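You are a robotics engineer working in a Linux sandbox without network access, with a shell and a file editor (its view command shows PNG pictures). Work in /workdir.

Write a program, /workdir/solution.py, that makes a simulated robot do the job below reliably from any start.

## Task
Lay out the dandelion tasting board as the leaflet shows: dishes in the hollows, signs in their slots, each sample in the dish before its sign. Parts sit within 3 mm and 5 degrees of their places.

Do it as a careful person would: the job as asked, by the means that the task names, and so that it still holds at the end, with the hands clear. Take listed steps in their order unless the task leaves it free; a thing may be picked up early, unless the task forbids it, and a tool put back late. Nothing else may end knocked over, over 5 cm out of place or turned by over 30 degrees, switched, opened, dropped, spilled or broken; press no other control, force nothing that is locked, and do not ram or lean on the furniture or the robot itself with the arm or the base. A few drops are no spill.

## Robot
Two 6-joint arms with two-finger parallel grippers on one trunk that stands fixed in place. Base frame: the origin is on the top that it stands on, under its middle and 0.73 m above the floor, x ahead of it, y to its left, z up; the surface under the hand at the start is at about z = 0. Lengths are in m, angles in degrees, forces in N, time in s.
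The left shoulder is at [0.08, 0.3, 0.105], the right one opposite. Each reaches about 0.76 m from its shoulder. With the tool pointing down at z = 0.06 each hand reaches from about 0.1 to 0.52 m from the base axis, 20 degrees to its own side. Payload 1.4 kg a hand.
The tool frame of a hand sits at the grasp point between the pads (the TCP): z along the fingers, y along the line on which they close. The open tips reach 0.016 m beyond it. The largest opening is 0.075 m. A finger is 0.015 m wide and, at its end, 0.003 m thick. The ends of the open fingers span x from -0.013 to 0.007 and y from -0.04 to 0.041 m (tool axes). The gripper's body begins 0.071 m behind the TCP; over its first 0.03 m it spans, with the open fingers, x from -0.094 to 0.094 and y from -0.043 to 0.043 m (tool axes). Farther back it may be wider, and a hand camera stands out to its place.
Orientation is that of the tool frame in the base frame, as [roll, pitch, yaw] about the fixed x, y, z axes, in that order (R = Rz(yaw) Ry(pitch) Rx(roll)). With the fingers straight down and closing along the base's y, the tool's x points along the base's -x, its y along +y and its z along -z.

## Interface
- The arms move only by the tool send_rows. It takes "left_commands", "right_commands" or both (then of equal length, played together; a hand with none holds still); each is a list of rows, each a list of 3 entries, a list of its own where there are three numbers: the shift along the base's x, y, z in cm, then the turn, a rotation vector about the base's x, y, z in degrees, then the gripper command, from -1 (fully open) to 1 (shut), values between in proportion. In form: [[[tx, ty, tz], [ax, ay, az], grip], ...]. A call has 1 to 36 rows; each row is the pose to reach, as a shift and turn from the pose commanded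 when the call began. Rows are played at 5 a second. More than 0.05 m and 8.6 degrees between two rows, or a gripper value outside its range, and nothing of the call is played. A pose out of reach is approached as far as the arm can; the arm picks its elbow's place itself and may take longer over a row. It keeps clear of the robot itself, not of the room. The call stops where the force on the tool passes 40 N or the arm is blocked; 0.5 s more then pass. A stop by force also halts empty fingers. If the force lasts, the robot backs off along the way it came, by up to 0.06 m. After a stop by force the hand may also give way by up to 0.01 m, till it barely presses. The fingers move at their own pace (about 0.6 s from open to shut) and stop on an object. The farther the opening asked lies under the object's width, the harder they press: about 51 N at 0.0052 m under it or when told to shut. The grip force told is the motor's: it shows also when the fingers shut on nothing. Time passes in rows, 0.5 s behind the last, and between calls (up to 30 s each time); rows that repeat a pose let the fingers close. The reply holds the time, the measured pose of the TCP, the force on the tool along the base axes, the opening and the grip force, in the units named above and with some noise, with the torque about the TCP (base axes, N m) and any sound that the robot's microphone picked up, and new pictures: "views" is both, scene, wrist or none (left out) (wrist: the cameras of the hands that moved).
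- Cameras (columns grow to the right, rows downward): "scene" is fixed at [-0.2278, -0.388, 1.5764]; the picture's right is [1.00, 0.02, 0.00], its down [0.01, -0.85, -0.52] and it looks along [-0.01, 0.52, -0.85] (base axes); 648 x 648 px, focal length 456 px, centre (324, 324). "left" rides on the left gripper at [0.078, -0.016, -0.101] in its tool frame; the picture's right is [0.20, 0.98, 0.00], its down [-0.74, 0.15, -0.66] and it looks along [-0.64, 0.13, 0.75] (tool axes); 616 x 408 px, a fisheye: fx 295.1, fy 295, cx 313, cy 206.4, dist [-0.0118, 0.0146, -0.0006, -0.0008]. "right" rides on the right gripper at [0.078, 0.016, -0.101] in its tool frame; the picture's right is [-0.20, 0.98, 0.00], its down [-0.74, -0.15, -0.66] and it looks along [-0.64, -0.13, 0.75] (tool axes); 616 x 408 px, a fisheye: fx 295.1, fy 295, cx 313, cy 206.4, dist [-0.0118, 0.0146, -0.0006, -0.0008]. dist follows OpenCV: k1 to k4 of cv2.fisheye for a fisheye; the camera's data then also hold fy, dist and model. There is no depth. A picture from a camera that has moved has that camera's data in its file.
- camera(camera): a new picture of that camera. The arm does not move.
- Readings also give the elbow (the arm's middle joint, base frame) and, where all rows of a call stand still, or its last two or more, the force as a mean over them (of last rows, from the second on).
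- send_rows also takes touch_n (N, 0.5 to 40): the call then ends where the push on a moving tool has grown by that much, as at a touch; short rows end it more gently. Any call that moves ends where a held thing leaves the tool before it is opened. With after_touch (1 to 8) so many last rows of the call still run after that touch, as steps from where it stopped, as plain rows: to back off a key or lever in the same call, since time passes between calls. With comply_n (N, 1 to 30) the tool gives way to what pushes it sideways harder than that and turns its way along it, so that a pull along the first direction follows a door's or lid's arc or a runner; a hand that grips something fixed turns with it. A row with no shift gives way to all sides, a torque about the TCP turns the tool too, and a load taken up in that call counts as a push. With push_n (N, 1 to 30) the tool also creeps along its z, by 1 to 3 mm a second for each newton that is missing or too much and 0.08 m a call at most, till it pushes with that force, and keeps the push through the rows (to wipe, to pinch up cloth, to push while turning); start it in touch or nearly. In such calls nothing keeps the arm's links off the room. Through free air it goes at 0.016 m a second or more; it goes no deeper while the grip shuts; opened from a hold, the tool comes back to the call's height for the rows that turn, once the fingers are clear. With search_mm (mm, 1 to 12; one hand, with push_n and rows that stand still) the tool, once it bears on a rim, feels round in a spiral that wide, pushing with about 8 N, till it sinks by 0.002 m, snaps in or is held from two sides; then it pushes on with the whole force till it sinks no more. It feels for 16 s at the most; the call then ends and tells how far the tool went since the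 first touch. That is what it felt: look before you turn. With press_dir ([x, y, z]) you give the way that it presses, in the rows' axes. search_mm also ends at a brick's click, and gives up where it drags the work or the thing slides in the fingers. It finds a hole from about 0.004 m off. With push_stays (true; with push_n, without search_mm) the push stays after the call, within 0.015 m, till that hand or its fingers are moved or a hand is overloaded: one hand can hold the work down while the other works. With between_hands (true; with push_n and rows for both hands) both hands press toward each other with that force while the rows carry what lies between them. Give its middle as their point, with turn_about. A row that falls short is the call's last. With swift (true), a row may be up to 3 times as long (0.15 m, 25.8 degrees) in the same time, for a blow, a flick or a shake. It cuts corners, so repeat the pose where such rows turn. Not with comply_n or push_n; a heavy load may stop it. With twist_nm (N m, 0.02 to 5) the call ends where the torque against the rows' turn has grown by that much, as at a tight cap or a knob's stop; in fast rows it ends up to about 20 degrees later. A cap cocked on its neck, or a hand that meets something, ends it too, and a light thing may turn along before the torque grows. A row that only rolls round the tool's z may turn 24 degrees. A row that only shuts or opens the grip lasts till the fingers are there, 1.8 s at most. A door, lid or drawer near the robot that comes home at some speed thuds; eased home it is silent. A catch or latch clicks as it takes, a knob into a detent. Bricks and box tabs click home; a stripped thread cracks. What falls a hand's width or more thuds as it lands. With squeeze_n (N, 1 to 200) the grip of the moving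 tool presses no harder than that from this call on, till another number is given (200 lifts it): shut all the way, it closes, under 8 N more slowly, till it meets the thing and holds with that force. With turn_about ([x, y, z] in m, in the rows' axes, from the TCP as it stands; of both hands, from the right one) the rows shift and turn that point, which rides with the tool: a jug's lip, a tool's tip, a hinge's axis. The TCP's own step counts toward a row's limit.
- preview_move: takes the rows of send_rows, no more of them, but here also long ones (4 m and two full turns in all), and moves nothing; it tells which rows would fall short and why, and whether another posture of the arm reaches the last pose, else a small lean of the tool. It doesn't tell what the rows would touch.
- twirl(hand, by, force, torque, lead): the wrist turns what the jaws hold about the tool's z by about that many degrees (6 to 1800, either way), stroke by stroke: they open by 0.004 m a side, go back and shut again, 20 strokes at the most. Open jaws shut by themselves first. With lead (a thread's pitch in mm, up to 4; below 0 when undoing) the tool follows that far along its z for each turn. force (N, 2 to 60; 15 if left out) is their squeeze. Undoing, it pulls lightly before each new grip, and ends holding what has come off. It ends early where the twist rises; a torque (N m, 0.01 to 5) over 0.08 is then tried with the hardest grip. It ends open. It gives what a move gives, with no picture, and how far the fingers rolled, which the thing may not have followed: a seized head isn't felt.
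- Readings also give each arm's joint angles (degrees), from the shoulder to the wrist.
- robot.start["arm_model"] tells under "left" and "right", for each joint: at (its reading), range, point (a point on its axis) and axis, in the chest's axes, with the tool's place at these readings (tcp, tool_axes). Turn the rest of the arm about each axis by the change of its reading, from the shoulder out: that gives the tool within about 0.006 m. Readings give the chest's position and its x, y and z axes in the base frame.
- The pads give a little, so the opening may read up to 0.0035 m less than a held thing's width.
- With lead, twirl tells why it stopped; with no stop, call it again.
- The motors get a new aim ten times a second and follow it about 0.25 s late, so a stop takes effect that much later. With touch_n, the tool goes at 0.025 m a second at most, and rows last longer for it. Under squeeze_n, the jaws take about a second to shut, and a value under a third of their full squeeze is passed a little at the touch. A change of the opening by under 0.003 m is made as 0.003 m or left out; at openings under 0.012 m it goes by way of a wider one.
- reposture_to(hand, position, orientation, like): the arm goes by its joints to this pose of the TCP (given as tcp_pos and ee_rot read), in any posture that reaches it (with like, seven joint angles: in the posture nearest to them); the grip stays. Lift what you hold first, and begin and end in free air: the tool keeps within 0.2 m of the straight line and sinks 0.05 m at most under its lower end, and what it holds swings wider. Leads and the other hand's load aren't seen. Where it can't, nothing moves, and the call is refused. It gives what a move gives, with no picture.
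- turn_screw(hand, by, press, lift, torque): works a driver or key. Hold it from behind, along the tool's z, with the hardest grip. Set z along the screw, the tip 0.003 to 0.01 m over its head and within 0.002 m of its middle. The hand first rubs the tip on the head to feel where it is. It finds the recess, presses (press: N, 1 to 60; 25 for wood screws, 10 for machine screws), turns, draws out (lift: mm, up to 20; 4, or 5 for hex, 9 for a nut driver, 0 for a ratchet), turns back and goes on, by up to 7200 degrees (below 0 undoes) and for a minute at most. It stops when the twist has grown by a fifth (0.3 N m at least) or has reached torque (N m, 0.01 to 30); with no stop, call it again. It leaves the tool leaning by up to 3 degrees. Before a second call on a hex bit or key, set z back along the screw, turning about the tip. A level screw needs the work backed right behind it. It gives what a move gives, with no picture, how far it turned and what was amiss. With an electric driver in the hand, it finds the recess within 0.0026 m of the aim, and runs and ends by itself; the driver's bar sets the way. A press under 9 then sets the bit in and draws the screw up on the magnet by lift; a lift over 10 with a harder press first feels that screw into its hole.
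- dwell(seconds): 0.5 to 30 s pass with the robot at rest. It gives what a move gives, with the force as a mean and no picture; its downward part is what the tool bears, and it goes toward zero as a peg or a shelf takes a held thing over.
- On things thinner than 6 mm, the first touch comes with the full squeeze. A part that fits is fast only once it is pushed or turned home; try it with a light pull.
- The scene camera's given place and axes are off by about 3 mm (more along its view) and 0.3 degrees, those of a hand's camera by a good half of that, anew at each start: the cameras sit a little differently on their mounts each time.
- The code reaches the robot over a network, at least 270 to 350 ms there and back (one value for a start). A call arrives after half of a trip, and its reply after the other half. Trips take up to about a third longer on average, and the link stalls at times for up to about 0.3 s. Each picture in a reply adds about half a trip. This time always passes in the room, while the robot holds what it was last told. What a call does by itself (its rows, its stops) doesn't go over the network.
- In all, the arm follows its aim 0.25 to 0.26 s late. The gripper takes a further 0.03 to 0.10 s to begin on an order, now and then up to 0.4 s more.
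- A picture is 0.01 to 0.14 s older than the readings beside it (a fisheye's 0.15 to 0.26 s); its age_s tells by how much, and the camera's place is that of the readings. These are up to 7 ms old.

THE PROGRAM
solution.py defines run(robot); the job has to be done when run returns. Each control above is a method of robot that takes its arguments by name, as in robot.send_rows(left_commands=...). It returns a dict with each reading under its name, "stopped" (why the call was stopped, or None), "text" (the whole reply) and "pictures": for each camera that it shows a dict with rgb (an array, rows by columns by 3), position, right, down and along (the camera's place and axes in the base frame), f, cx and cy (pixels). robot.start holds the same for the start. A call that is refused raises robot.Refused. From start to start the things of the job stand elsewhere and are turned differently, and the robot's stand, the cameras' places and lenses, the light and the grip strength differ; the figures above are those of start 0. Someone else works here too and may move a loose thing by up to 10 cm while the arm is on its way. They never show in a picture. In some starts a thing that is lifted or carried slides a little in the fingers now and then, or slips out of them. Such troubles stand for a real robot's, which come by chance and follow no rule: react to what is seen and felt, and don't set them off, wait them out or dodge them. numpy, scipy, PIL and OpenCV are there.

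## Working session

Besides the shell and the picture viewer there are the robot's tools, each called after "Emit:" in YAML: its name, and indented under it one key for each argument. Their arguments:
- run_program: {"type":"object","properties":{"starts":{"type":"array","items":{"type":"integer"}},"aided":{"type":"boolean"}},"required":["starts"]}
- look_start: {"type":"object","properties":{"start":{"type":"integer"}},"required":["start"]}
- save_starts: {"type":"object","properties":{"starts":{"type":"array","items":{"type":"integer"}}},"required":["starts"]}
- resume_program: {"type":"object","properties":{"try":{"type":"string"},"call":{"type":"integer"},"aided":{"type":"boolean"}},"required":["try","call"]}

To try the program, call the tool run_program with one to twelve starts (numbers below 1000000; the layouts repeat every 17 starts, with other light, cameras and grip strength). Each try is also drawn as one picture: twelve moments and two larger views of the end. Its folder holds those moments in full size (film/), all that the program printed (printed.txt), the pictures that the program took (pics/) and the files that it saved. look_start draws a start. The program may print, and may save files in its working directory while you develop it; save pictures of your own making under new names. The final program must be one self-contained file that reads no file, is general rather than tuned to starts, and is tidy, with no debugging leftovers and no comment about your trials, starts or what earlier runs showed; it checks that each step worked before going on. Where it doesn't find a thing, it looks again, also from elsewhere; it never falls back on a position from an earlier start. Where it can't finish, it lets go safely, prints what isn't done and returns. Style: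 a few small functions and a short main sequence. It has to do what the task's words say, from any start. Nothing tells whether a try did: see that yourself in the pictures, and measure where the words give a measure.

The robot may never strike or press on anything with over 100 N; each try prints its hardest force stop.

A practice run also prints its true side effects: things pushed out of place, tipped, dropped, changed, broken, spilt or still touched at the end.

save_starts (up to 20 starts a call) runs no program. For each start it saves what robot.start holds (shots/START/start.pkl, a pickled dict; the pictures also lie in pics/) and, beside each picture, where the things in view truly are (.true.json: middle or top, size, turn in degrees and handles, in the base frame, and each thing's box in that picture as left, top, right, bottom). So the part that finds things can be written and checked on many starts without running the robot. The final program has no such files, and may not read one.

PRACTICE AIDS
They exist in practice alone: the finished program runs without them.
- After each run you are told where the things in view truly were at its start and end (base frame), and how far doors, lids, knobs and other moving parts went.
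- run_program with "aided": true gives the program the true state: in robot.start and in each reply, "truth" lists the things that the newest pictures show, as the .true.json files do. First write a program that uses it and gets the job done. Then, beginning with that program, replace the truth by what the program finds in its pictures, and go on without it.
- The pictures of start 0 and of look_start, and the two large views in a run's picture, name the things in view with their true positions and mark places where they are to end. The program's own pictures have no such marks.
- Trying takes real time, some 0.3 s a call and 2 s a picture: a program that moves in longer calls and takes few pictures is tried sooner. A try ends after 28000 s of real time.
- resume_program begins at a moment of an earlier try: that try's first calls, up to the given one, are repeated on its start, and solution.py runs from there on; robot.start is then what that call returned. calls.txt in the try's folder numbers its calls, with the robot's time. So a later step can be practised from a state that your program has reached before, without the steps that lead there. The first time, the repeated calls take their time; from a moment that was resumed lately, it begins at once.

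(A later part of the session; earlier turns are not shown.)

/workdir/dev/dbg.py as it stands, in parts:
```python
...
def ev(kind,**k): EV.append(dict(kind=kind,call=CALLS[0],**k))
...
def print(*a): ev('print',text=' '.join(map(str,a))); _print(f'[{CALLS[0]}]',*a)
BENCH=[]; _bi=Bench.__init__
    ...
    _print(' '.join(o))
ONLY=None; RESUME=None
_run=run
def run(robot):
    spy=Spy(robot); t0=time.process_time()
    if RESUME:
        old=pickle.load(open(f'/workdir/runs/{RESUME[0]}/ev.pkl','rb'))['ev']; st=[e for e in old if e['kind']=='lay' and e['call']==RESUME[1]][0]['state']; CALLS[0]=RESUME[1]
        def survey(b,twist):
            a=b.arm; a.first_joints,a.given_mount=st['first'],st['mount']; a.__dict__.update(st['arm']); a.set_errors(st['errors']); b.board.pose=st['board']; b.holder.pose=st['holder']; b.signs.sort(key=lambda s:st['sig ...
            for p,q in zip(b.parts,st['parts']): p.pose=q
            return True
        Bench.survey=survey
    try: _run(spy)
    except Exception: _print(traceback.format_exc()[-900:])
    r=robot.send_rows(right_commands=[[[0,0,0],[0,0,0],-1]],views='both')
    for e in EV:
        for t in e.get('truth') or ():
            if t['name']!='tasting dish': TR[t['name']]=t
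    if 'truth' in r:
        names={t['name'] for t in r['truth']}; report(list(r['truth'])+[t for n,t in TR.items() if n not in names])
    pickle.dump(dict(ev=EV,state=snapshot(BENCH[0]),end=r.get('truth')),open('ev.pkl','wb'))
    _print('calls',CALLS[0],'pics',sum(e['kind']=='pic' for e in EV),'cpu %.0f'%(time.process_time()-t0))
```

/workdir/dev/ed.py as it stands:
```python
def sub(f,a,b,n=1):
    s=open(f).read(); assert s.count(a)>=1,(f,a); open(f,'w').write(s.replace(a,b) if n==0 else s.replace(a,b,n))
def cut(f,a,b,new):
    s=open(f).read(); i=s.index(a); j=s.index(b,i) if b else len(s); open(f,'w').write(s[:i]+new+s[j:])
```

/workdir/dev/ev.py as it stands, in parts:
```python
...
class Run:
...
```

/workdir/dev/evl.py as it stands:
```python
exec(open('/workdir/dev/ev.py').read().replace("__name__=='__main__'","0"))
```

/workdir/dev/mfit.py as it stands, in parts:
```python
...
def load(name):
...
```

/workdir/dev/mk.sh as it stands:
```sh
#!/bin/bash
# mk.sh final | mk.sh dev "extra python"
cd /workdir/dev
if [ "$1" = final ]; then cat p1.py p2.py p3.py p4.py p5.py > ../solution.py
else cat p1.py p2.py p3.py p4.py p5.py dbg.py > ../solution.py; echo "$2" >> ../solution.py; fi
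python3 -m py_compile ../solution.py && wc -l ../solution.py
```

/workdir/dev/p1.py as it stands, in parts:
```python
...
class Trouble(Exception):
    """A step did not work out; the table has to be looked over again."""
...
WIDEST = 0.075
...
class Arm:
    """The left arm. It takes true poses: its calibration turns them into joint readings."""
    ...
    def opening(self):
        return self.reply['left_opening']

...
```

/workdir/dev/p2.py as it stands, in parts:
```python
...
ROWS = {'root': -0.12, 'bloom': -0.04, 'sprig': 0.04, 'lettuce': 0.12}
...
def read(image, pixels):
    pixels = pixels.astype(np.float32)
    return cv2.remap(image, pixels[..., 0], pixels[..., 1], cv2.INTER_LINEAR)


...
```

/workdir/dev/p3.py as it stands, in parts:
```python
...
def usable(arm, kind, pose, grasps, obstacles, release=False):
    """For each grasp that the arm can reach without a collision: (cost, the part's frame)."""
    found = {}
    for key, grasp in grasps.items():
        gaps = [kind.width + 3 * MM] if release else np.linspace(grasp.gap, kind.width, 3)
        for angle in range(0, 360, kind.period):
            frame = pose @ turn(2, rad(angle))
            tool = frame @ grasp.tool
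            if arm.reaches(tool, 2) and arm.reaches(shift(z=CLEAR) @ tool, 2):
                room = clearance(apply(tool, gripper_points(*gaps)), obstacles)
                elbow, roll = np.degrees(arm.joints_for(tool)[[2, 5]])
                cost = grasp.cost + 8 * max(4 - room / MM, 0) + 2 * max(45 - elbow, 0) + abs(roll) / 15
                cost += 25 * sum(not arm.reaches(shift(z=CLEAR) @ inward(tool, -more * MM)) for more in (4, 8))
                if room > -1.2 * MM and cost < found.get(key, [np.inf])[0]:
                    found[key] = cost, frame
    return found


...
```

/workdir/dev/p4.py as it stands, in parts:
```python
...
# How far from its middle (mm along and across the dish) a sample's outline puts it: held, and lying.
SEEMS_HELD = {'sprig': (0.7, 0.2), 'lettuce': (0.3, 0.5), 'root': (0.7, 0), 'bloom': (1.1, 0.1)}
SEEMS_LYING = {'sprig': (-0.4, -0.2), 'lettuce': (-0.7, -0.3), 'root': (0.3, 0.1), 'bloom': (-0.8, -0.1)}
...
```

View /workdir/dev/m.png

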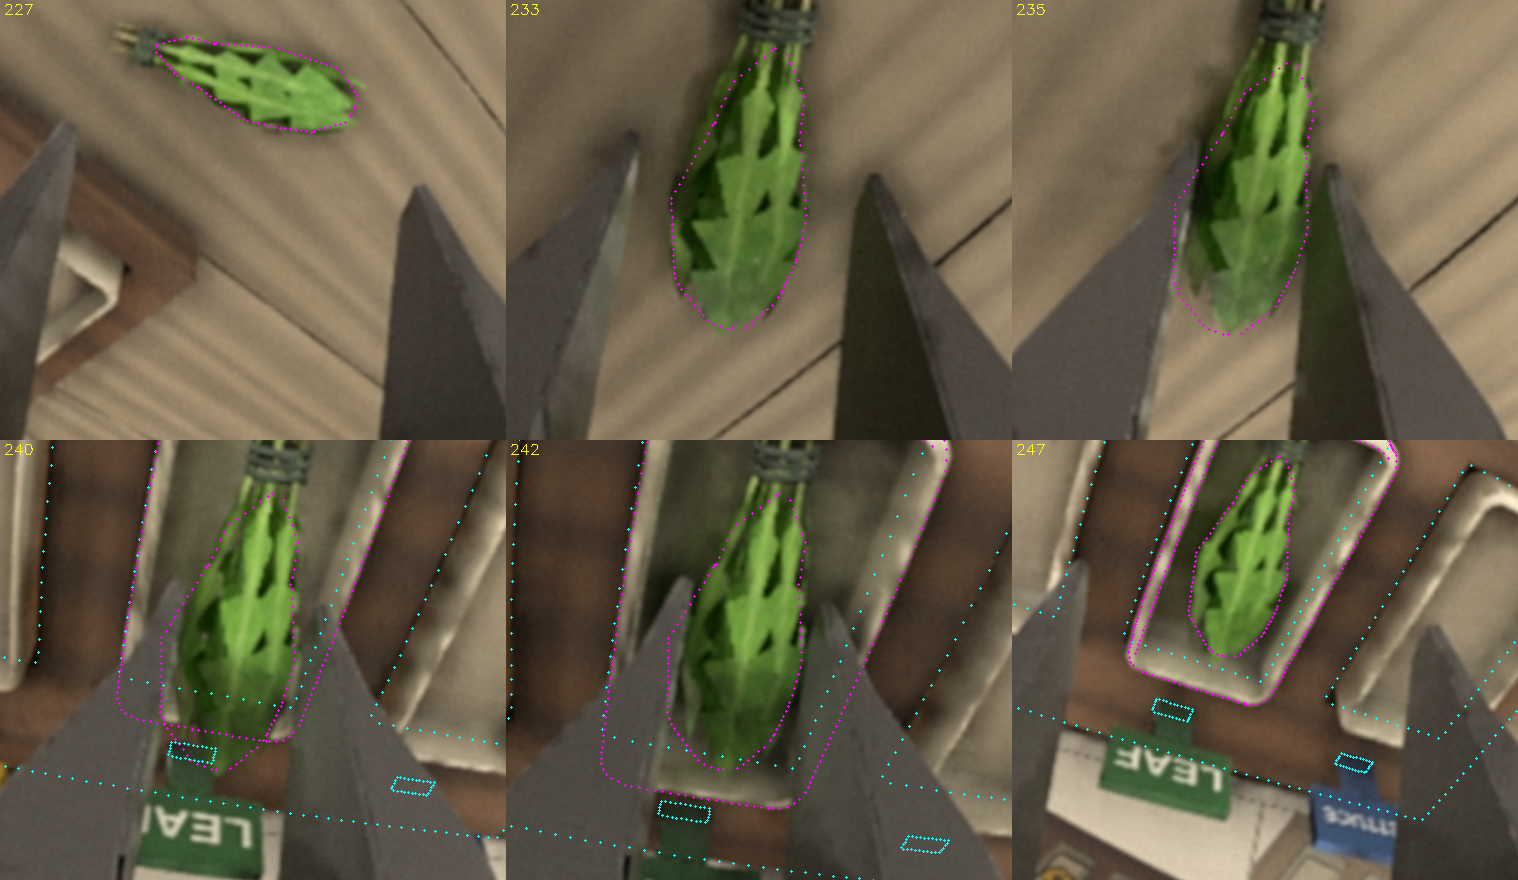

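```bash
cd /workdir/dev; cat t33.py; cat t46.py; cat t40.py
```

```text
exec(open("/workdir/dev/t27.py").read().split("if __name__")[0])
def trel(R,c,name,near):
    t=R.truth(c,name,near); d=R.truth(c,'dish',near); b=R.truth(c,'board',near)
    if not(t and d and b): return None
    return apply(inv(placed(*d['centre'][:2],0,b['yaw']+90)),t['centre'])*1000,t
def lasts(run):
  for n in sorted(glob.glob(f'/workdir/runs/{run}*')):
    R=Run(os.path.basename(n)); first=set()
    for k in carries(R):
        if k['name'] not in SAMPLES or k['w']<12 or k['rec']: continue
        c=max(c for c in R.pics if c<k['c1']); F=[e for e in R.ev if e['kind']=='fit' and e['pic']==c]
        s=[f for f in F if f['who']=='slid']; d=[f for f in F if f['who']=='sight_place']; nx=[x for x in R.pics if x>k['c1']]
        if not s or not d or not nx: continue
        yield n,R,k,c,s[0],d[0],nx[0],k['name'] not in first
        first.add(k['name'])
if __name__=='__main__':
  res={}
  for n,R,k,c,s,d,nx,first in lasts(sys.argv[1]):
    name=k['name']; a=trel(R,c,name,s['pose']); b=trel(R,nx,name,s['pose'])
    if not a or not b or b[1]['tilt']>6: continue
    l=inv(d['pose'])@s['pose']; e=apply(l,(0,0,SAMPLES[name].high[2]/2))*1000+[0,0,20]
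    tool=R.a.pose_at(R.pics[c]['q']); tl=inv(d['pose'])@tool
    res.setdefault((name,first),[]).append([*(e-a[0]),*(b[0]-a[0]),*b[0][:2],*e[:2],np.degrees(np.arctan2(tl[0,2],-tl[2,2])),a[1]['tilt'],k['w']])
  for k,v in sorted(res.items()):
    v=np.array(v); print(k,len(v)); print('   mean est-true',v.mean(0)[:3],'release',v.mean(0)[3:6],'final',v.mean(0)[6:8],'est',v.mean(0)[8:10],v.mean(0)[10:]); print('   sd           ',v.std(0)[:3],'       ',v.std(0)[3:6],'     ',v.std(0)[6:8],'   ',v.std(0)[8:10],v.std(0)[10:])
# sample checks: estimate against truth, relative to the dish
exec(open("/workdir/dev/t33.py").read().split("\nif __name__")[0])
res=collections.defaultdict(list)
for n in sorted(sum((glob.glob(f'/workdir/runs/{r}*') for r in sys.argv[1:]),[])):
    if not os.path.exists(n+'/ev.pkl'): continue
    R=Run(os.path.basename(n)); who={e['call']:e['who'] for e in R.ev if e['kind']=='call'}; name=None; last=None; row=[]
    for e in R.ev:
        if e['kind']=='lay': name=e['name']
        if e['kind']=='fit' and name in SAMPLES and e['shape']==name and e['who']=='refit': last=e
        if e['kind']=='fit' and name in SAMPLES and e['who'] in('sight_place','sight') and e['shape']=='dish' and 'find' in who[e['call']] and last['pic']==e['pic']:
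            a=trel(R,e['call'],name,last['pose'])
            if not a or norm(a[0][:2])>8: continue
            l=(inv(e['pose'])@last['pose'])[:2,3]*1000; seat=None
            res[name].append([*(l-a[0][:2]),*a[0][:2]]); row.append('%s(%.1f %.1f|%.0f %.0f s%.2f)'%(name[:3],*l,*a[0][:2],e['support']))
    print(n[-3:],*row)
for k,v in res.items(): v=np.array(v); print(k,len(v),v.mean(0),v.std(0))
exec(open('/workdir/dev/t27.py').read().replace("__name__=='__main__'","0"))
def inhand(R,k):
    sh='dish' if 'dish' in k['name'] else k['name']; out=[]
    for c in R.pics:
        if k['c0']<c<k['c1']:
            tool=R.a.pose_at(R.pics[c]['q']); t=R.truth(c,sh,tool)
            if t: out.append((c,apply(inv(tool),t['centre'])*1000,t['tilt'],np.degrees(np.arccos(-tool[2,2])),R.pics[c]['opening']*1000,tool[2,3]*1000))
    return out
if __name__=='__main__':
  for n in sorted(sum((glob.glob(f'/workdir/runs/{r}*') for r in sys.argv[1:]),[])):
    R=Run(os.path.basename(n)); N=0
    for k in carries(R):
        H=inhand(R,k); N+=1
        for a,b in zip(H,H[1:]):
            d=b[1]-a[1]; dt=abs(abs(b[2]-a[2])-abs(b[3]-a[3]))
            if norm(d)>4.0 and b[5]>50 or dt>5 and b[5]>50: print(n[-10:],N,k['name'],a[0],b[0],'d',d.round(1),'tilt',a[2],b[2],'tool %.0f %.0f'%(a[3],b[3]),'op %.1f %.1f'%(a[4],b[4]),'z %.0f %.0f'%(a[5],b[5]))
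        for c,o,s,w in k['ops']:
            if s: print(n[-10:],N,k['name'],'STOP',c,w,'op%.1f'%o,s[:70])
```

```bash
cd /workdir/dev; mkdir -p ../runs/dead; mv ../runs/020_start133 ../runs/dead/; sed -i "s/d=\[f for f in F if f\['who'\]=='sight_place'\]/d=[f for f in F if f['who']=='sight' and f['shape']=='dish']/" t33.py; python3 t33.py 020; python3 t46.py 020; python3 t40.py 020
```

```text
('bloom', True) 11
   mean est-true [ 0.1   0.11 -1.65] release [-0.07 -0.19 -2.73] final [ 0.58 -0.28] est [0.75 0.02] [-0.02  1.27 37.33]
   sd            [0.71 0.39 0.41]         [0.51 0.58 0.62]       [0.78 0.94]     [0.36 0.41] [0.12 0.86 1.2 ]
('lettuce', True) 11
   mean est-true [ 0.27  0.53 -1.46] release [ 0.64  0.02 -6.18] final [ 0.1  -0.37] est [-0.27  0.14] [-1.99  2.   33.75]
   sd            [0.59 0.51 0.7 ]         [0.89 0.4  0.72]       [0.79 0.64]     [0.44 0.33] [0.57 0.85 0.24]
('root', True) 11
   mean est-true [ 0.45  0.22 -0.45] release [ 0.    0.   -2.55] final [ 0.2  -0.45] est [ 0.65 -0.24] [-0.18  0.82 19.61]
   sd            [0.34 0.37 0.5 ]         [0.   0.   1.08]       [0.57 0.5 ]     [0.37 0.44] [0.37 0.39 0.23]
('sprig', False) 1
   mean est-true [ 1.89  0.98 -3.53] release [-1.  0. -4.] final [-2. -2.] est [ 0.89 -1.02] [-7.02  1.   27.6 ]
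   sd            [0. 0. 0.]         [0. 0. 0.]       [0. 0.]     [0. 0.] [0. 0. 0.]
('sprig', True) 11
   mean est-true [ 0.91  0.18 -2.18] release [-0.27 -0.01 -2.91] final [-0.8  -0.44] est [ 0.38 -0.25] [-0.48  1.   30.26]
   sd            [1.24 0.37 0.45]         [0.45 0.43 0.79]       [1.42 0.65]     [0.53 0.3 ] [2.36 0.6  0.91]
120 spr(-1.7 -0.2|-2 0 s1.00) let(-0.2 -0.7|-0 -1 s0.99) roo(-0.0 0.1|0 0 s1.00) blo(0.9 1.5|1 2 s1.00) spr(-1.3 0.1|-2 0 s1.00) let(-0.4 -0.9|-0 -1 s1.00) roo(0.1 0.3|0 0 s1.00) blo(0.8 1.6|1 2 s0.99)
121 spr(-0.4 -0.6|-1 -0 s1.00) let(-0.1 -0.2|0 -1 s1.00) roo(1.0 -0.3|0 -0 s1.00) blo(0.9 0.3|1 0 s1.00) spr(-0.4 -0.7|-1 -0 s1.00) let(-0.0 -0.2|0 -1 s1.00) roo(0.7 -0.2|0 -0 s1.00) blo(0.5 0.4|1 0 s1.00)
122 spr(-1.2 -1.4|0 -2 s1.00) let(-0.1 -1.1|0 -1 s1.00) roo(0.9 -0.2|1 -1 s1.00) blo(-1.5 -0.9|-1 -0 s1.00) spr(-1.8 -1.7|0 -2 s1.00) let(-0.2 -1.1|0 -1 s1.00) roo(0.3 -0.4|1 -1 s1.00) blo(-1.2 -0.9|-1 -0 s1.00)
124 spr(-1.1 -0.7|-1 -0 s0.98) let(-2.5 -2.4|-1 -0 s1.00) roo(0.7 0.0|0 -0 s1.00) blo(-0.7 -0.9|0 -1 s1.00) spr(-1.2 -0.7|-1 -0 s1.00) let(-2.2 -0.9|-1 -0 s0.99) roo(1.2 0.0|0 -0 s1.00) blo(-0.9 -1.5|0 -1 s1.00)
125 spr(-1.1 -0.2|0 0 s0.98) let(-1.9 -1.4|-1 -0 s0.97) roo(0.6 -0.9|0 -1 s1.00) blo(-0.5 -1.1|0 -1 s1.00) spr(-0.7 -0.4|0 0 s0.99) let(-2.6 -1.7|-1 -0 s0.98) roo(0.3 -0.8|0 -1 s1.00) blo(-1.0 -0.8|0 -1 s1.00)
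126 spr(0.3 -0.9|1 -0 s1.00) let(-1.0 -1.0|-0 -1 s0.96) roo(0.8 -0.4|0 0 s1.00) blo(0.5 0.2|2 1 s1.00) spr(0.4 -0.9|1 -0 s1.00) let(-1.2 -1.2|-0 -1 s0.96) roo(0.9 -0.4|0 0 s1.00) blo(1.4 0.0|2 1 s1.00)
129 spr(0.3 -1.0|1 -1 s0.98) let(-0.8 -0.6|0 -1 s1.00) roo(-0.2 -0.3|-1 -1 s1.00) blo(-0.2 -1.1|0 -1 s1.00) spr(0.6 -1.0|1 -1 s1.00) let(-1.2 -0.8|0 -1 s1.00) roo(-0.0 -0.3|-1 -1 s1.00) blo(-0.2 -1.1|0 -1 s1.00)
130 spr(-1.7 -1.1|-1 -0 s0.98) let(0.4 -0.9|2 0 s0.97) roo(0.2 0.5|0 0 s1.00) blo(-0.1 -0.2|1 -1 s1.00) spr(-1.9 -1.1|-1 -0 s1.00) let(0.4 -1.1|2 0 s1.00) roo(0.6 0.4|0 0 s1.00) blo(0.4 -1.3|1 -1 s1.00)
131 spr(0.8 -0.6|0 -1 s1.00) let(-0.5 -0.8|0 0 s1.00) roo(0.6 0.2|-0 0 s1.00) blo(-0.7 0.7|-0 0 s1.00) spr(0.7 -0.6|0 -1 s1.00) let(-1.0 -0.9|0 0 s1.00) roo(0.0 0.2|-0 0 s1.00) blo(-1.0 0.5|-0 0 s1.00)
132 spr(-4.2 -0.7|-4 0 s1.00) spr(-3.7 -0.7|-4 0 s1.00) spr(-3.9 -0.5|-4 0 s1.00) spr(-3.6 -0.8|-4 0 s1.00) let(-0.6 -0.9|1 0 s0.98) roo(1.7 -0.8|1 -1 s1.00) blo(0.6 -1.1|1 -1 s1.00) spr(-3.4 -0.5|-4 0 s1.00) spr(-2.2 -1.8|-2 -2 s1.00) let(-0.8 -0.9|1 0 s0.98) roo(1.2 -0.8|1 -1 s1.00) blo(0.3 -1.3|1 -1 s1.00)
134 spr(-2.0 -0.9|-2 -1 s0.99) let(-0.3 0.4|0 1 s1.00) roo(0.9 -1.2|1 -1 s1.00) blo(-0.2 0.3|1 -1 s1.00) spr(-2.2 -0.6|-2 -1 s1.00) let(-0.5 0.3|0 1 s1.00) roo(1.6 -1.2|1 -1 s1.00) blo(1.0 -0.9|1 -1 s1.00)
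sprig 26 [-0.19 -0.33 -1.21 -0.45] [0.69 0.48 1.66 0.69]
lettuce 22 [-0.89 -0.5   0.1  -0.37] [0.57 0.77 0.79 0.64]
root 22 [ 0.43  0.15  0.2  -0.45] [0.46 0.36 0.57 0.5 ]
bloom 22 [-0.61 -0.06  0.58 -0.28] [0.4  0.55 0.78 0.94]
0_start120 5 dish for the lettuce 109 110 d [-0.   0.   4.8] tilt 0 2 tool 1 1 op 51.5 51.5 z 93 60
0_start121 5 dish for the lettuce 105 106 d [  9.9 -47.9  -5.1] tilt 0 0 tool 24 24 op 45.1 45.1 z 67 68
0_start124 11 sprig 222 226 d [-3.2 -3.3 -0.9] tilt 0 1 tool 0 0 op 29.6 29.6 z 23 97
0_start129 7 lettuce sign 145 148 d [-3.4 -2.1  1.1] tilt 0 2 tool 18 20 op 45.1 45.1 z 69 141
0_start129 11 lettuce 225 229 d [-4.8 -2.7 -1.5] tilt 0 0 tool 0 0 op 34.3 34.3 z 26 100
0_start129 13 bloom 266 270 d [-5.2  1.9  0.1] tilt 0 1 tool 0 0 op 37.9 38.1 z 22 96
0_start130 10 sprig 204 208 d [-5.1 -1.1  0.8] tilt 0 1 tool 0 0 op 27.4 27.4 z 22 73
0_start131 1 dish for the root 28 31 d [-6.5 -3.7  5.2] tilt 0 3 tool 1 0 op 51.6 51.6 z 29 96
0_start131 6 dish for the lettuce 150 151 d [ 24.7 -62.2 -28.7] tilt 0 0 tool 48 48 op 45.3 45.3 z 64 64
0_start131 8 lettuce sign 189 192 d [-4.8 -0.8  2.6] tilt 0 0 tool 38 38 op 45.2 45.2 z 68 140
0_start131 9 bloom sign 212 216 d [-3.4 -0.7  2.3] tilt 0 0 tool 48 49 op 45.1 45.1 z 68 140
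0_start131 9 bloom sign 229 230 d [ 1.1 -0.4 -6. ] tilt 2 10 tool 47 53 op 45.1 45.1 z 87 82
0_start131 11 sprig sign 267 270 d [-4.3  0.5  1.5] tilt 0 1 tool 31 31 op 45.2 45.1 z 65 136
0_start131 12 sprig 287 290 d [ 14.2 -13.8  -0.8] tilt 0 1 tool 0 0 op 30.0 30.0 z 24 98
0_start131 13 lettuce 309 312 d [-6.3 -5.6  0.3] tilt 0 0 tool 0 0 op 33.5 33.5 z 27 101
0_start131 14 root 329 333 d [19.6 -3.1  1. ] tilt 1 1 tool 0 0 op 19.5 19.5 z 22 73
0_start131 15 root 347 351 d [ 11.1 -20.5   0.5] tilt 1 1 tool 0 0 op 19.2 19.2 z 22 96
0_start131 16 bloom 367 370 d [-7.9  8.9  0.4] tilt 0 0 tool 0 0 op 38.3 38.3 z 22 94
0_start132 1 dish for the root 28 31 d [-5.3  3.4 -0.8] tilt 0 1 tool 1 0 op 51.7 51.7 z 30 94
0_start132 2 dish for the bloom 48 51 d [-0.7  4.7  0. ] tilt 0 1 tool 1 0 op 51.7 51.7 z 29 98
0_start132 10 sprig 217 221 d [-6.2 -3.1  0.3] tilt 0 0 tool 0 0 op 27.2 27.2 z 24 74
0_start132 11 sprig 235 239 d [-4.  -3.4 -0.4] tilt 0 1 tool 0 1 op 27.7 27.7 z 23 99
0_start132 12 lettuce 283 286 d [ 3.8 -1.  -0.7] tilt 0 0 tool 0 0 op 33.9 33.9 z 27 102
0_start134 13 bloom 277 281 d [-1.5 -4.3 -0.2] tilt 0 0 tool 0 0 op 38.5 38.5 z 22 96
```

```bash
cd /workdir/dev; python3 lg.py 020_start131 78 92 278 292 322 352; python3 -c "
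exec(open('evl.py').read())
for n in sorted(glob.glob('/workdir/runs/020*')):
    R=Run(os.path.basename(n)); e=R.D['state']['errors']; print(n[-3:],np.degrees(e[:6]).round(1),(e[6:9]*1000).round(1),np.degrees(e[9:12]).round(2),(e[12:15]*1000).round(1),np.degrees(e[15:]).round(2))
"
```

```text
78 let_go/rise op57.6
79 let_go/rise op57.6
80 find/go op74.6 <1.00 e[ 0 14 1] y-0 t0/1> LAY dish for the lettuce
81 find/go op74.6 <1.00 e[-1 17 0] y-0 t0/0>
82 allows/grip op74.6
83 plan/allows
84 plan/allows
85 take_hold/go op74.6 <1.00 e[-2 16 2] y0 t0/1>
86 move/take_hold op74.6 miss[-1.  0.4 0.7] z61 <0.08 e[-22 -49  0] y-9 t0/0> PRINT Trying again: the dish for the lettuce is no longer where it
87 let_go/rise op74.6
88 find/go op74.6 <0.17 e[-25 -52  2] y-1 t0/1>
89 sweep/go op74.6
90 sweep/go op74.6
91 sweep/go op74.6
92 sweep/go op74.6

278 find/go op75.0 <0.99 e[ 1 16 -1] y0 t0/1> LAY sprig
279 find/go op75.0 <0.97 e[ 2 15 -1] y1 t0/0>
280 allows/grip op51.2
281 plan/allows
282 plan/allows
283 take_hold/go op51.2 <0.99 e[ 1 14 -1] y1 t0/0>
284 move/take_hold op51.2 miss[ 0.5 0.7 -0. ] z55 <0.98 e[ 2 13 -1] y1 t0/0>
285 move/take_hold op51.2 miss[ 0.2 -0.8 -0.3] z23 <0.98 e[ 3 13 -1] y1 t0/0>
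286 take_hold/grip op30.1 g6
287 take_hold/look op30.0 g6 <0.99 e[ 2 13 -1] y1 t0/0>
288 carry_to/rise op30.0 g5
289 carry_to/rise op30.0 g6
290 carry_to/go op30.0 g5 <0.88 e[ 2 15 -2] y0 t1/0>
291 move/carry_to op30.0 g5 miss[-0.6 -0. -0.4] z77 <0.84 e[ 2 15 -1] y1 t1/0>
292 carry_to/hover op30.0 g6 miss[ 1.1 -0.5 0.3] z70 <0.87 e[ 3 15 -1] y1 t1/0>

322 allows/grip op40.7
323 plan/allows
324 plan/allows
325 take_hold/go op40.7 <0.98 e[ 2 13 0] y1 t0/0>
326 move/take_hold op40.7 miss[-0.3 0.4 0.3] z54 <0.98 e[ 2 12 0] y1 t0/0>
327 move/take_hold op40.7 miss[ 0.1 0.3 -0.5] z22 <0.90 e[ 3 12 0] y1 t0/0>
328 take_hold/grip op19.5 g5
329 take_hold/look op19.5 g4 <0.89 e[ 3 12 0] y0 t1/0>
330 carry_to/rise op19.5 g5
331 carry_to/rise op19.5 g5
332 carry_to/go op19.5 g5
333 carry_to/go op19.5 g5 <0.89 e[ 2 12 1] y0 t1/1>
334 move/carry_to op19.5 g5 miss[-0.6 0.  0.8] z50 <0.87 e[ 2 12 0] y1 t1/0>
335 move/carry_to op19.5 g4 miss[ 1.1 -0.4 -0.1] z22
336 let_go/grip op25.5
337 let_go/rise op25.5
338 let_go/rise op25.5
339 find/go op75.0 <0.92 e[ 0 12 0] y1 t0/0>
340 allows/grip op42.1
341 plan/allows
342 plan/allows
343 take_hold/go op42.1 <0.87 e[ 1 11 0] y0 t0/0>
344 move/take_hold op42.1 miss[ 0.2 -1.2 0.1] z54 <0.91 e[ 2 11 0] y1 t0/0>
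345 move/take_hold op42.1 miss[ 0.8 0.1 -0.5] z22 <0.88 e[ 3 11 0] y1 t0/0>
346 take_hold/grip op19.4 g12
347 take_hold/look op19.2 g7 <0.77 e[ 3 11 0] y1 t1/0>
348 carry_to/rise op19.2 g8
349 carry_to/rise op19.2 g7
350 carry_to/go op19.2 g7
351 carry_to/go op19.2 g8 <0.82 e[ 3 14 0] y0 t1/1>
352 move/carry_to op19.2 g7 miss[-1. -0.3 -0.6] z76 <0.82 e[ 4 14 0] y-0 t1/1>

120 [ 0.   0.4 -0.5  5.2  0.4  1.8] [-0. -0.  1.] [ 0.1  -0.34 -0.  ] [ 1.4  0.2 -1.4] [-0.03 -0.08 -0.02]
121 [ 0.   0.2 -1.  -0.5 -0.2  0.3] [ 0.  -0.   1.6] [ 0.12 -0.04 -0.  ] [-0.6  3.2  1.8] [-0.12  0.01 -0.02]
122 [ 0.   0.5 -0.8  3.7 -0.4  1.2] [-0.  -0.  -1.6] [ 0.11 -0.61 -0.  ] [-0.6 -0.3  2. ] [-0.14 -0.06 -0.02]
124 [ 0.   1.  -1.5  2.  -1.6 -0.5] [-0.  -0.  -2.8] [ 0.13 -0.74 -0.  ] [-1.7  1.7  1.8] [-0.36 -0.1  -0.02]
125 [ 0.   1.1 -1.1  3.5  0.9 -0.3] [-0.   0.  -3.2] [ 0.1  -0.86 -0.  ] [-2.4  0.8  3.8] [ 0.03 -0.02  0.  ]
126 [ 0.   0.8 -1.2  1.5 -0.8 -1.5] [-0.  -0.  -2.3] [ 0.09 -0.79 -0.  ] [ 0.7 -0.1  0.7] [-0.   -0.32  0.  ]
129 [ 0.   0.3 -1.1  4.1  1.3 -1.2] [-0.   0.   1.4] [ 0.08 -0.19 -0.  ] [-0.3  0.3  0.4] [ 0.15 -0.12  0.01]
130 [ 0.   1.  -1.3  1.2 -1.1  2.5] [ 0.   0.  -2.2] [ 0.15 -0.6  -0.  ] [-0.1  1.4  2. ] [ 0.08  0.2  -0.  ]
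131 [-0.   0.8 -0.7  3.5  3.   0.8] [-0. -0. -0.] [-0.16 -0.76  0.  ] [2.4 2.3 2.7] [-0.09  0.06 -0.02]
132 [ 0.   1.  -0.7  2.3 -2.7  1.7] [-0.  -0.  -3.9] [ 0.08 -1.01 -0.  ] [-0.8  0.7  0.8] [-0.1   0.06 -0.02]
134 [-0.   0.9 -0.8 -0.6  0.1 -0.9] [-0.  -0.  -3.4] [-0.03 -0.95  0.  ] [1.4 0.2 1.4] [-0.03 -0.2  -0.01]
```

```bash
cd /workdir/dev; cat > t49.py <<'EOF'
exec(open('/workdir/dev/evl.py').read())
for n in sorted(glob.glob('/workdir/runs/0*/ev.pkl')):
    try: D=pickle.load(open(n,'rb'))
    except Exception as e: continue
    name=None; prev=None; N=0; G=0
    for e in D['ev']:
        if e['kind']=='lay': name=e['name']
        if e['kind']=='call':
            r=e['reply']
            if 'take_hold' in e['who'] and 'grip' in e['who']: G+=1
            if r.get('stopped') and ('left' in r['stopped'] and 'force' not in r['stopped'] ):
                print(n.split('/')[3],G,name,e['call'],e['n'],'/'.join(e['who'][-5:-2]),'dt %.1f'%(r['t']-prev['t']),prev['left_tcp_pos'],r['left_tcp_pos'],r['left_opening'],r['stopped'][:110], [l for l in r['text'].split('\n') if 'hear' in l or 'sound' in l])
            if 't' in r and 'left_tcp_pos' in r: prev=r
EOF
python3 t49.py; ls ../runs | cut -c1-3 | uniq -c
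```

```text
010_start0 0 dish 57 22 put/go/travel dt 1.9 [0.2499, 0.5444, 0.0971] [0.2809, 0.5194, 0.1029] 0.0327 stopped in row 5 (left hand): the held thing left the tool; the commanded pose is now the measured one []
011_start1 0 sprig 728 5 pick/_r/reach dt 2.2 [0.4155, 0.3522, 0.0422] [0.4303, 0.3577, 0.0686] 0.0517 stopped in row 5 (left hand): the held thing left the tool; the commanded pose is now the measured one []
011_start3 0 root 1058 2 lay/lay/let_go dt 1.3 [0.1916, 0.2315, 0.0264] [0.191, 0.2338, 0.0313] 0.0749 stopped in row 2 (left hand): the arm was blocked (arm near the robot's body); the commanded pose is now the m []
017_start16 23 sprig 434 5 lay/attempt/carry_to dt 2.0 [0.3898, 0.367, 0.0521] [0.389, 0.3638, 0.0637] 0.0167 stopped in row 5 (left hand): the held thing left the tool; the commanded pose is now the measured one []
017_start2 8 dish for the lettuce 166 36 carry_to/go/travel dt 5.2 [0.4382, 0.5469, 0.0826] [0.4362, 0.4212, 0.0917] 0.0258 stopped in row 19 (left hand): the held thing left the tool; the commanded pose is now the measured one []
017_start6 5 dish for the root 120 3 attempt/carry_to/rise dt 2.2 [0.3717, 0.206, 0.0731] [0.3736, 0.2059, 0.1108] 0.0279 stopped in row 3 (left hand): the held thing left the tool; the commanded pose is now the measured one []
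017_start6 11 dish for the lettuce 222 3 attempt/carry_to/rise dt 0.9 [0.3924, 0.4526, 0.0729] [0.3937, 0.4523, 0.077] 0.0344 stopped in row 1 (left hand): the held thing left the tool; the commanded pose is now the measured one []
017_start6 23 root 483 5 lay/attempt/carry_to dt 1.8 [0.3685, 0.1973, 0.0546] [0.3679, 0.2034, 0.0697] 0.0 stopped in row 5 (left hand): the held thing left the tool; the commanded pose is now the measured one []
017_start7 16 lettuce 340 5 lay/attempt/carry_to dt 2.0 [0.3561, 0.4528, 0.0628] [0.3565, 0.4531, 0.0846] 0.0058 stopped in row 4 (left hand): the held thing left the tool; the commanded pose is now the measured one []
017_start9 10 sprig 203 15 attempt/carry_to/_r dt 2.5 [0.2294, 0.4014, 0.0717] [0.229, 0.4015, 0.05] 0.0179 stopped in row 8 (left hand): the held thing left the tool; the commanded pose is now the measured one []
017_start9 14 sprig 283 5 lay/attempt/carry_to dt 3.6 [0.4314, 0.3527, 0.0564] [0.4299, 0.346, 0.0696] 0.0 stopped in row 5 (left hand): the held thing left the tool; the commanded pose is now the measured one []
017_start9 26 bloom 503 36 carry_to/go/travel dt 6.5 [0.3965, 0.2697, 0.1069] [0.3553, 0.2771, 0.1049] 0.0101 stopped in row 22 (left hand): the held thing left the tool; the commanded pose is now the measured one []
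019_start107 4 dish for the lettuce 87 5 move/carry_to/rise dt 2.2 [0.4018, 0.6857, 0.0297] [0.4032, 0.6857, 0.0626] 0.042 stopped in row 5 (left hand): the held thing left the tool; the commanded pose is now the measured one []
019_start114 3 dish for the sprig 67 5 move/carry_to/rise dt 2.9 [0.416, 0.4493, 0.0273] [0.416, 0.4491, 0.0552] 0.0288 stopped in row 5 (left hand): the held thing left the tool; the commanded pose is now the measured one []
      1 002
      1 003
      2 004
      2 005
      1 006
      1 007
      1 008
      8 009
      1 010
      4 011
      1 012
      2 013
      1 014
      1 015
      1 016
     12 017
     12 018
     10 019
     11 020
      1 dea
      2 x19
```

```bash
cd /workdir/dev; mkdir -p old20; cp p?.py dbg.py old20/; cat > /tmp/e.py <<'EOF'
from ed import *
sub('p3.py','np.linspace(grasp.gap, kind.width, 3)','np.linspace(grasp.gap, kind.width, 8)')
sub('p4.py',"SEEMS_HELD = {'sprig': (0.7, 0.2), 'lettuce': (0.3, 0.5), 'root': (0.7, 0), 'bloom': (1.1, 0.1)}","SEEMS_HELD = {'sprig': (1.1, 0.3), 'lettuce': (0, 0.6), 'root': (0.6, 0.3), 'bloom': (0.6, 0.2)}")
sub('dbg.py','ONLY=None; RESUME=None','''ONLY=None; RESUME=None; DROP=(); PLAN={}
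_play=Arm.play
def play(s,path,view=False):
    b=BENCH[0] if BENCH else None; who=[f.name for f in traceback.extract_stack(limit=8)]
    if b and b.load and b.load.name in PLAN and 'carry_to' in who and PLAN[b.load.name][0] in who:
        f=PLAN.pop(b.load.name)[1]; rest=path[:-8] if view else path; k=int(f*(len(rest)-1))
        if k>30: _play(s,rest[:k-20]); rest=rest[k-20:]; k=20
        rows=s.rows([q+s.sag for q in (rest+rest[-1:]*4)[:k+4]]); g=max(-1,1-2*(s.opening()+.008)/WIDEST)
        for r in rows[k:k+3]: r[2]=g
        s.reply=s.robot.send_rows(left_commands=rows,views='none',squeeze_n=s.squeeze); s.sent=(rest+rest[-1:]*4)[k+3]+s.sag; s.aim=s.sent-s.sag
        _play(s,[s.aim]*5)
        raise Trouble('INJECTED drop of '+b.load.name)
    return _play(s,path,view)
Arm.play=play''')
sub('dbg.py','    if RESUME:\n','''    rng=np.random.default_rng(int(robot.start['pictures']['left']['rgb'].sum()))
    for kind in DROP:
        name=list(ROWS)[rng.integers(4)]; PLAN[{'dish':'dish for the %s','sign':'%s sign','sample':'%s'}[kind]%name]=('rise',rng.uniform(.6,1)) if rng.random()<.15 else ('travel',rng.uniform(.1,.95))
    if RESUME:
''')
EOF
PYTHONPATH=. python3 /tmp/e.py; ./mk.sh dev "DROP=('dish','sign','sample')"; time python3 t24.py | tail -20 | cut -c1-250
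```

```text
1386 ../solution.py
0 d0c0 d0c0 d10c10 d20c30 l20c0 r20c0 b32c12 s20c0 s-8c8 l0c0 r0c0 b0c0 3s
1 d0c0 d0c0 d0c0 d30c35>(0.38,0.55,38) d0c0 r20c0 l20c0 s20c0 b20c0 s-0c0>(0.25,0.35,95) s0c0 l0c0 r0c0 b0c0 8s
2 d0c0 d0c0 d0c0 d0c0 DRAW roo26c6 l20c0 r20c0 b32c12 s26c6 s0c0 l0c0 r0c0 b0c0 3s
3 d0c0 d0c0 d10c10 d20c25 r20c0 l20c0 b20c0 s20c0 s0c4 l0c0 r0c0 b0c0 3s
4 d0c0 d0c0 d20c20 d37c37>(0.30,0.63,54) d0c0 r20c0 l20c0 s20c0 b20c0 s0c0 l0c0 r0c0 b0c0 4s
5 d0c0 d0c0 d0c5 d0L12c36>(0.32,0.62,50) d0c0 l20c0 r20c0 b20c0 s20c0 s8c8>(0.17,0.43,130) s0c0 l0c0 r0c0 b0c0 7s
6 d0c0 d0c0 d10c10 d20c20 r20c0 l20c0 s20c0 b20c0 s0c0 l0c4 r0c0 b0c0 3s
7 d0c0 d0c0 d0c5 d20c20 l20c0 r20c0 b26c6 s20c0 s0c0 l0c0 r-0c0>(0.22,0.18,44) r0c0 b0c0 5s
8 d0c0 d0c0 d0c0 d0c0 DRAW roo26c6 r20c0 l26c6 s32c12 b38c18 s-35c35>(0.17,0.17,-90) s0c0 l0c0 r-0c0>(0.20,0.08,43) r0c0 b0c0 8s
9 d0c0 d0c0 d10c10 d20c20 DRAW roo20c0 l20c0 r20c0 b26c6 s20c0 s-0c0>(0.23,0.41,-68) s0c0 r0c0 b0c0 4s
10 d0c0 d0c0 d10c10 d30c35>(0.32,0.62,50) d0c0 r20c0 l20c0 s20c0 b20c0 s0c0 l0c0 r0c0 b0c0 4s
11 d0c0 d10c10 d20c20 d44c44>(0.32,0.62,50) d0c0 l20c0 r20c0 b26c6 s20c0 s-0c0>(0.23,0.45,121) s0c0 l0c0 r0c0 b0c0 7s
12 d0c0 d0c0 d0c0 d10c10 DRAW roo48c28 r26c6 l38c18 b48c28 s38c18 s0c0 l0c0 r-0c0>(0.20,0.16,35) r0c0 b0c0 5s
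13 d0c0 d0c0 d10c10 d30c35>(0.36,0.57,42) d0c0 l20c0 r20c0 b20c0 s20c0 s-0c0>(0.27,0.45,115) s0c0 l0c0 r0c0 b0c0 7s
14 d0c0 d0c5 d0c0 d20c30 l20c0 r20c0 b20c0 s20c0 s-8c12 r0c0 b0c0 2s
15 d0c0 d0c0 d20c20 d37c42>(0.32,0.62,50) d0c0 l20c0 r20c0 s20c0 b26c6 s0c0 l0c0 r0c0 b0c0 4s
16 d0c0 d0c0 d10c15 d30c30>(0.36,0.57,42) d0c0 r20c0 l20c0 b20c0 s20c0 s0c0 r0c0 b0c0 4s
real	1m22.046s
user	1m24.200s
sys	0m0.183s
```

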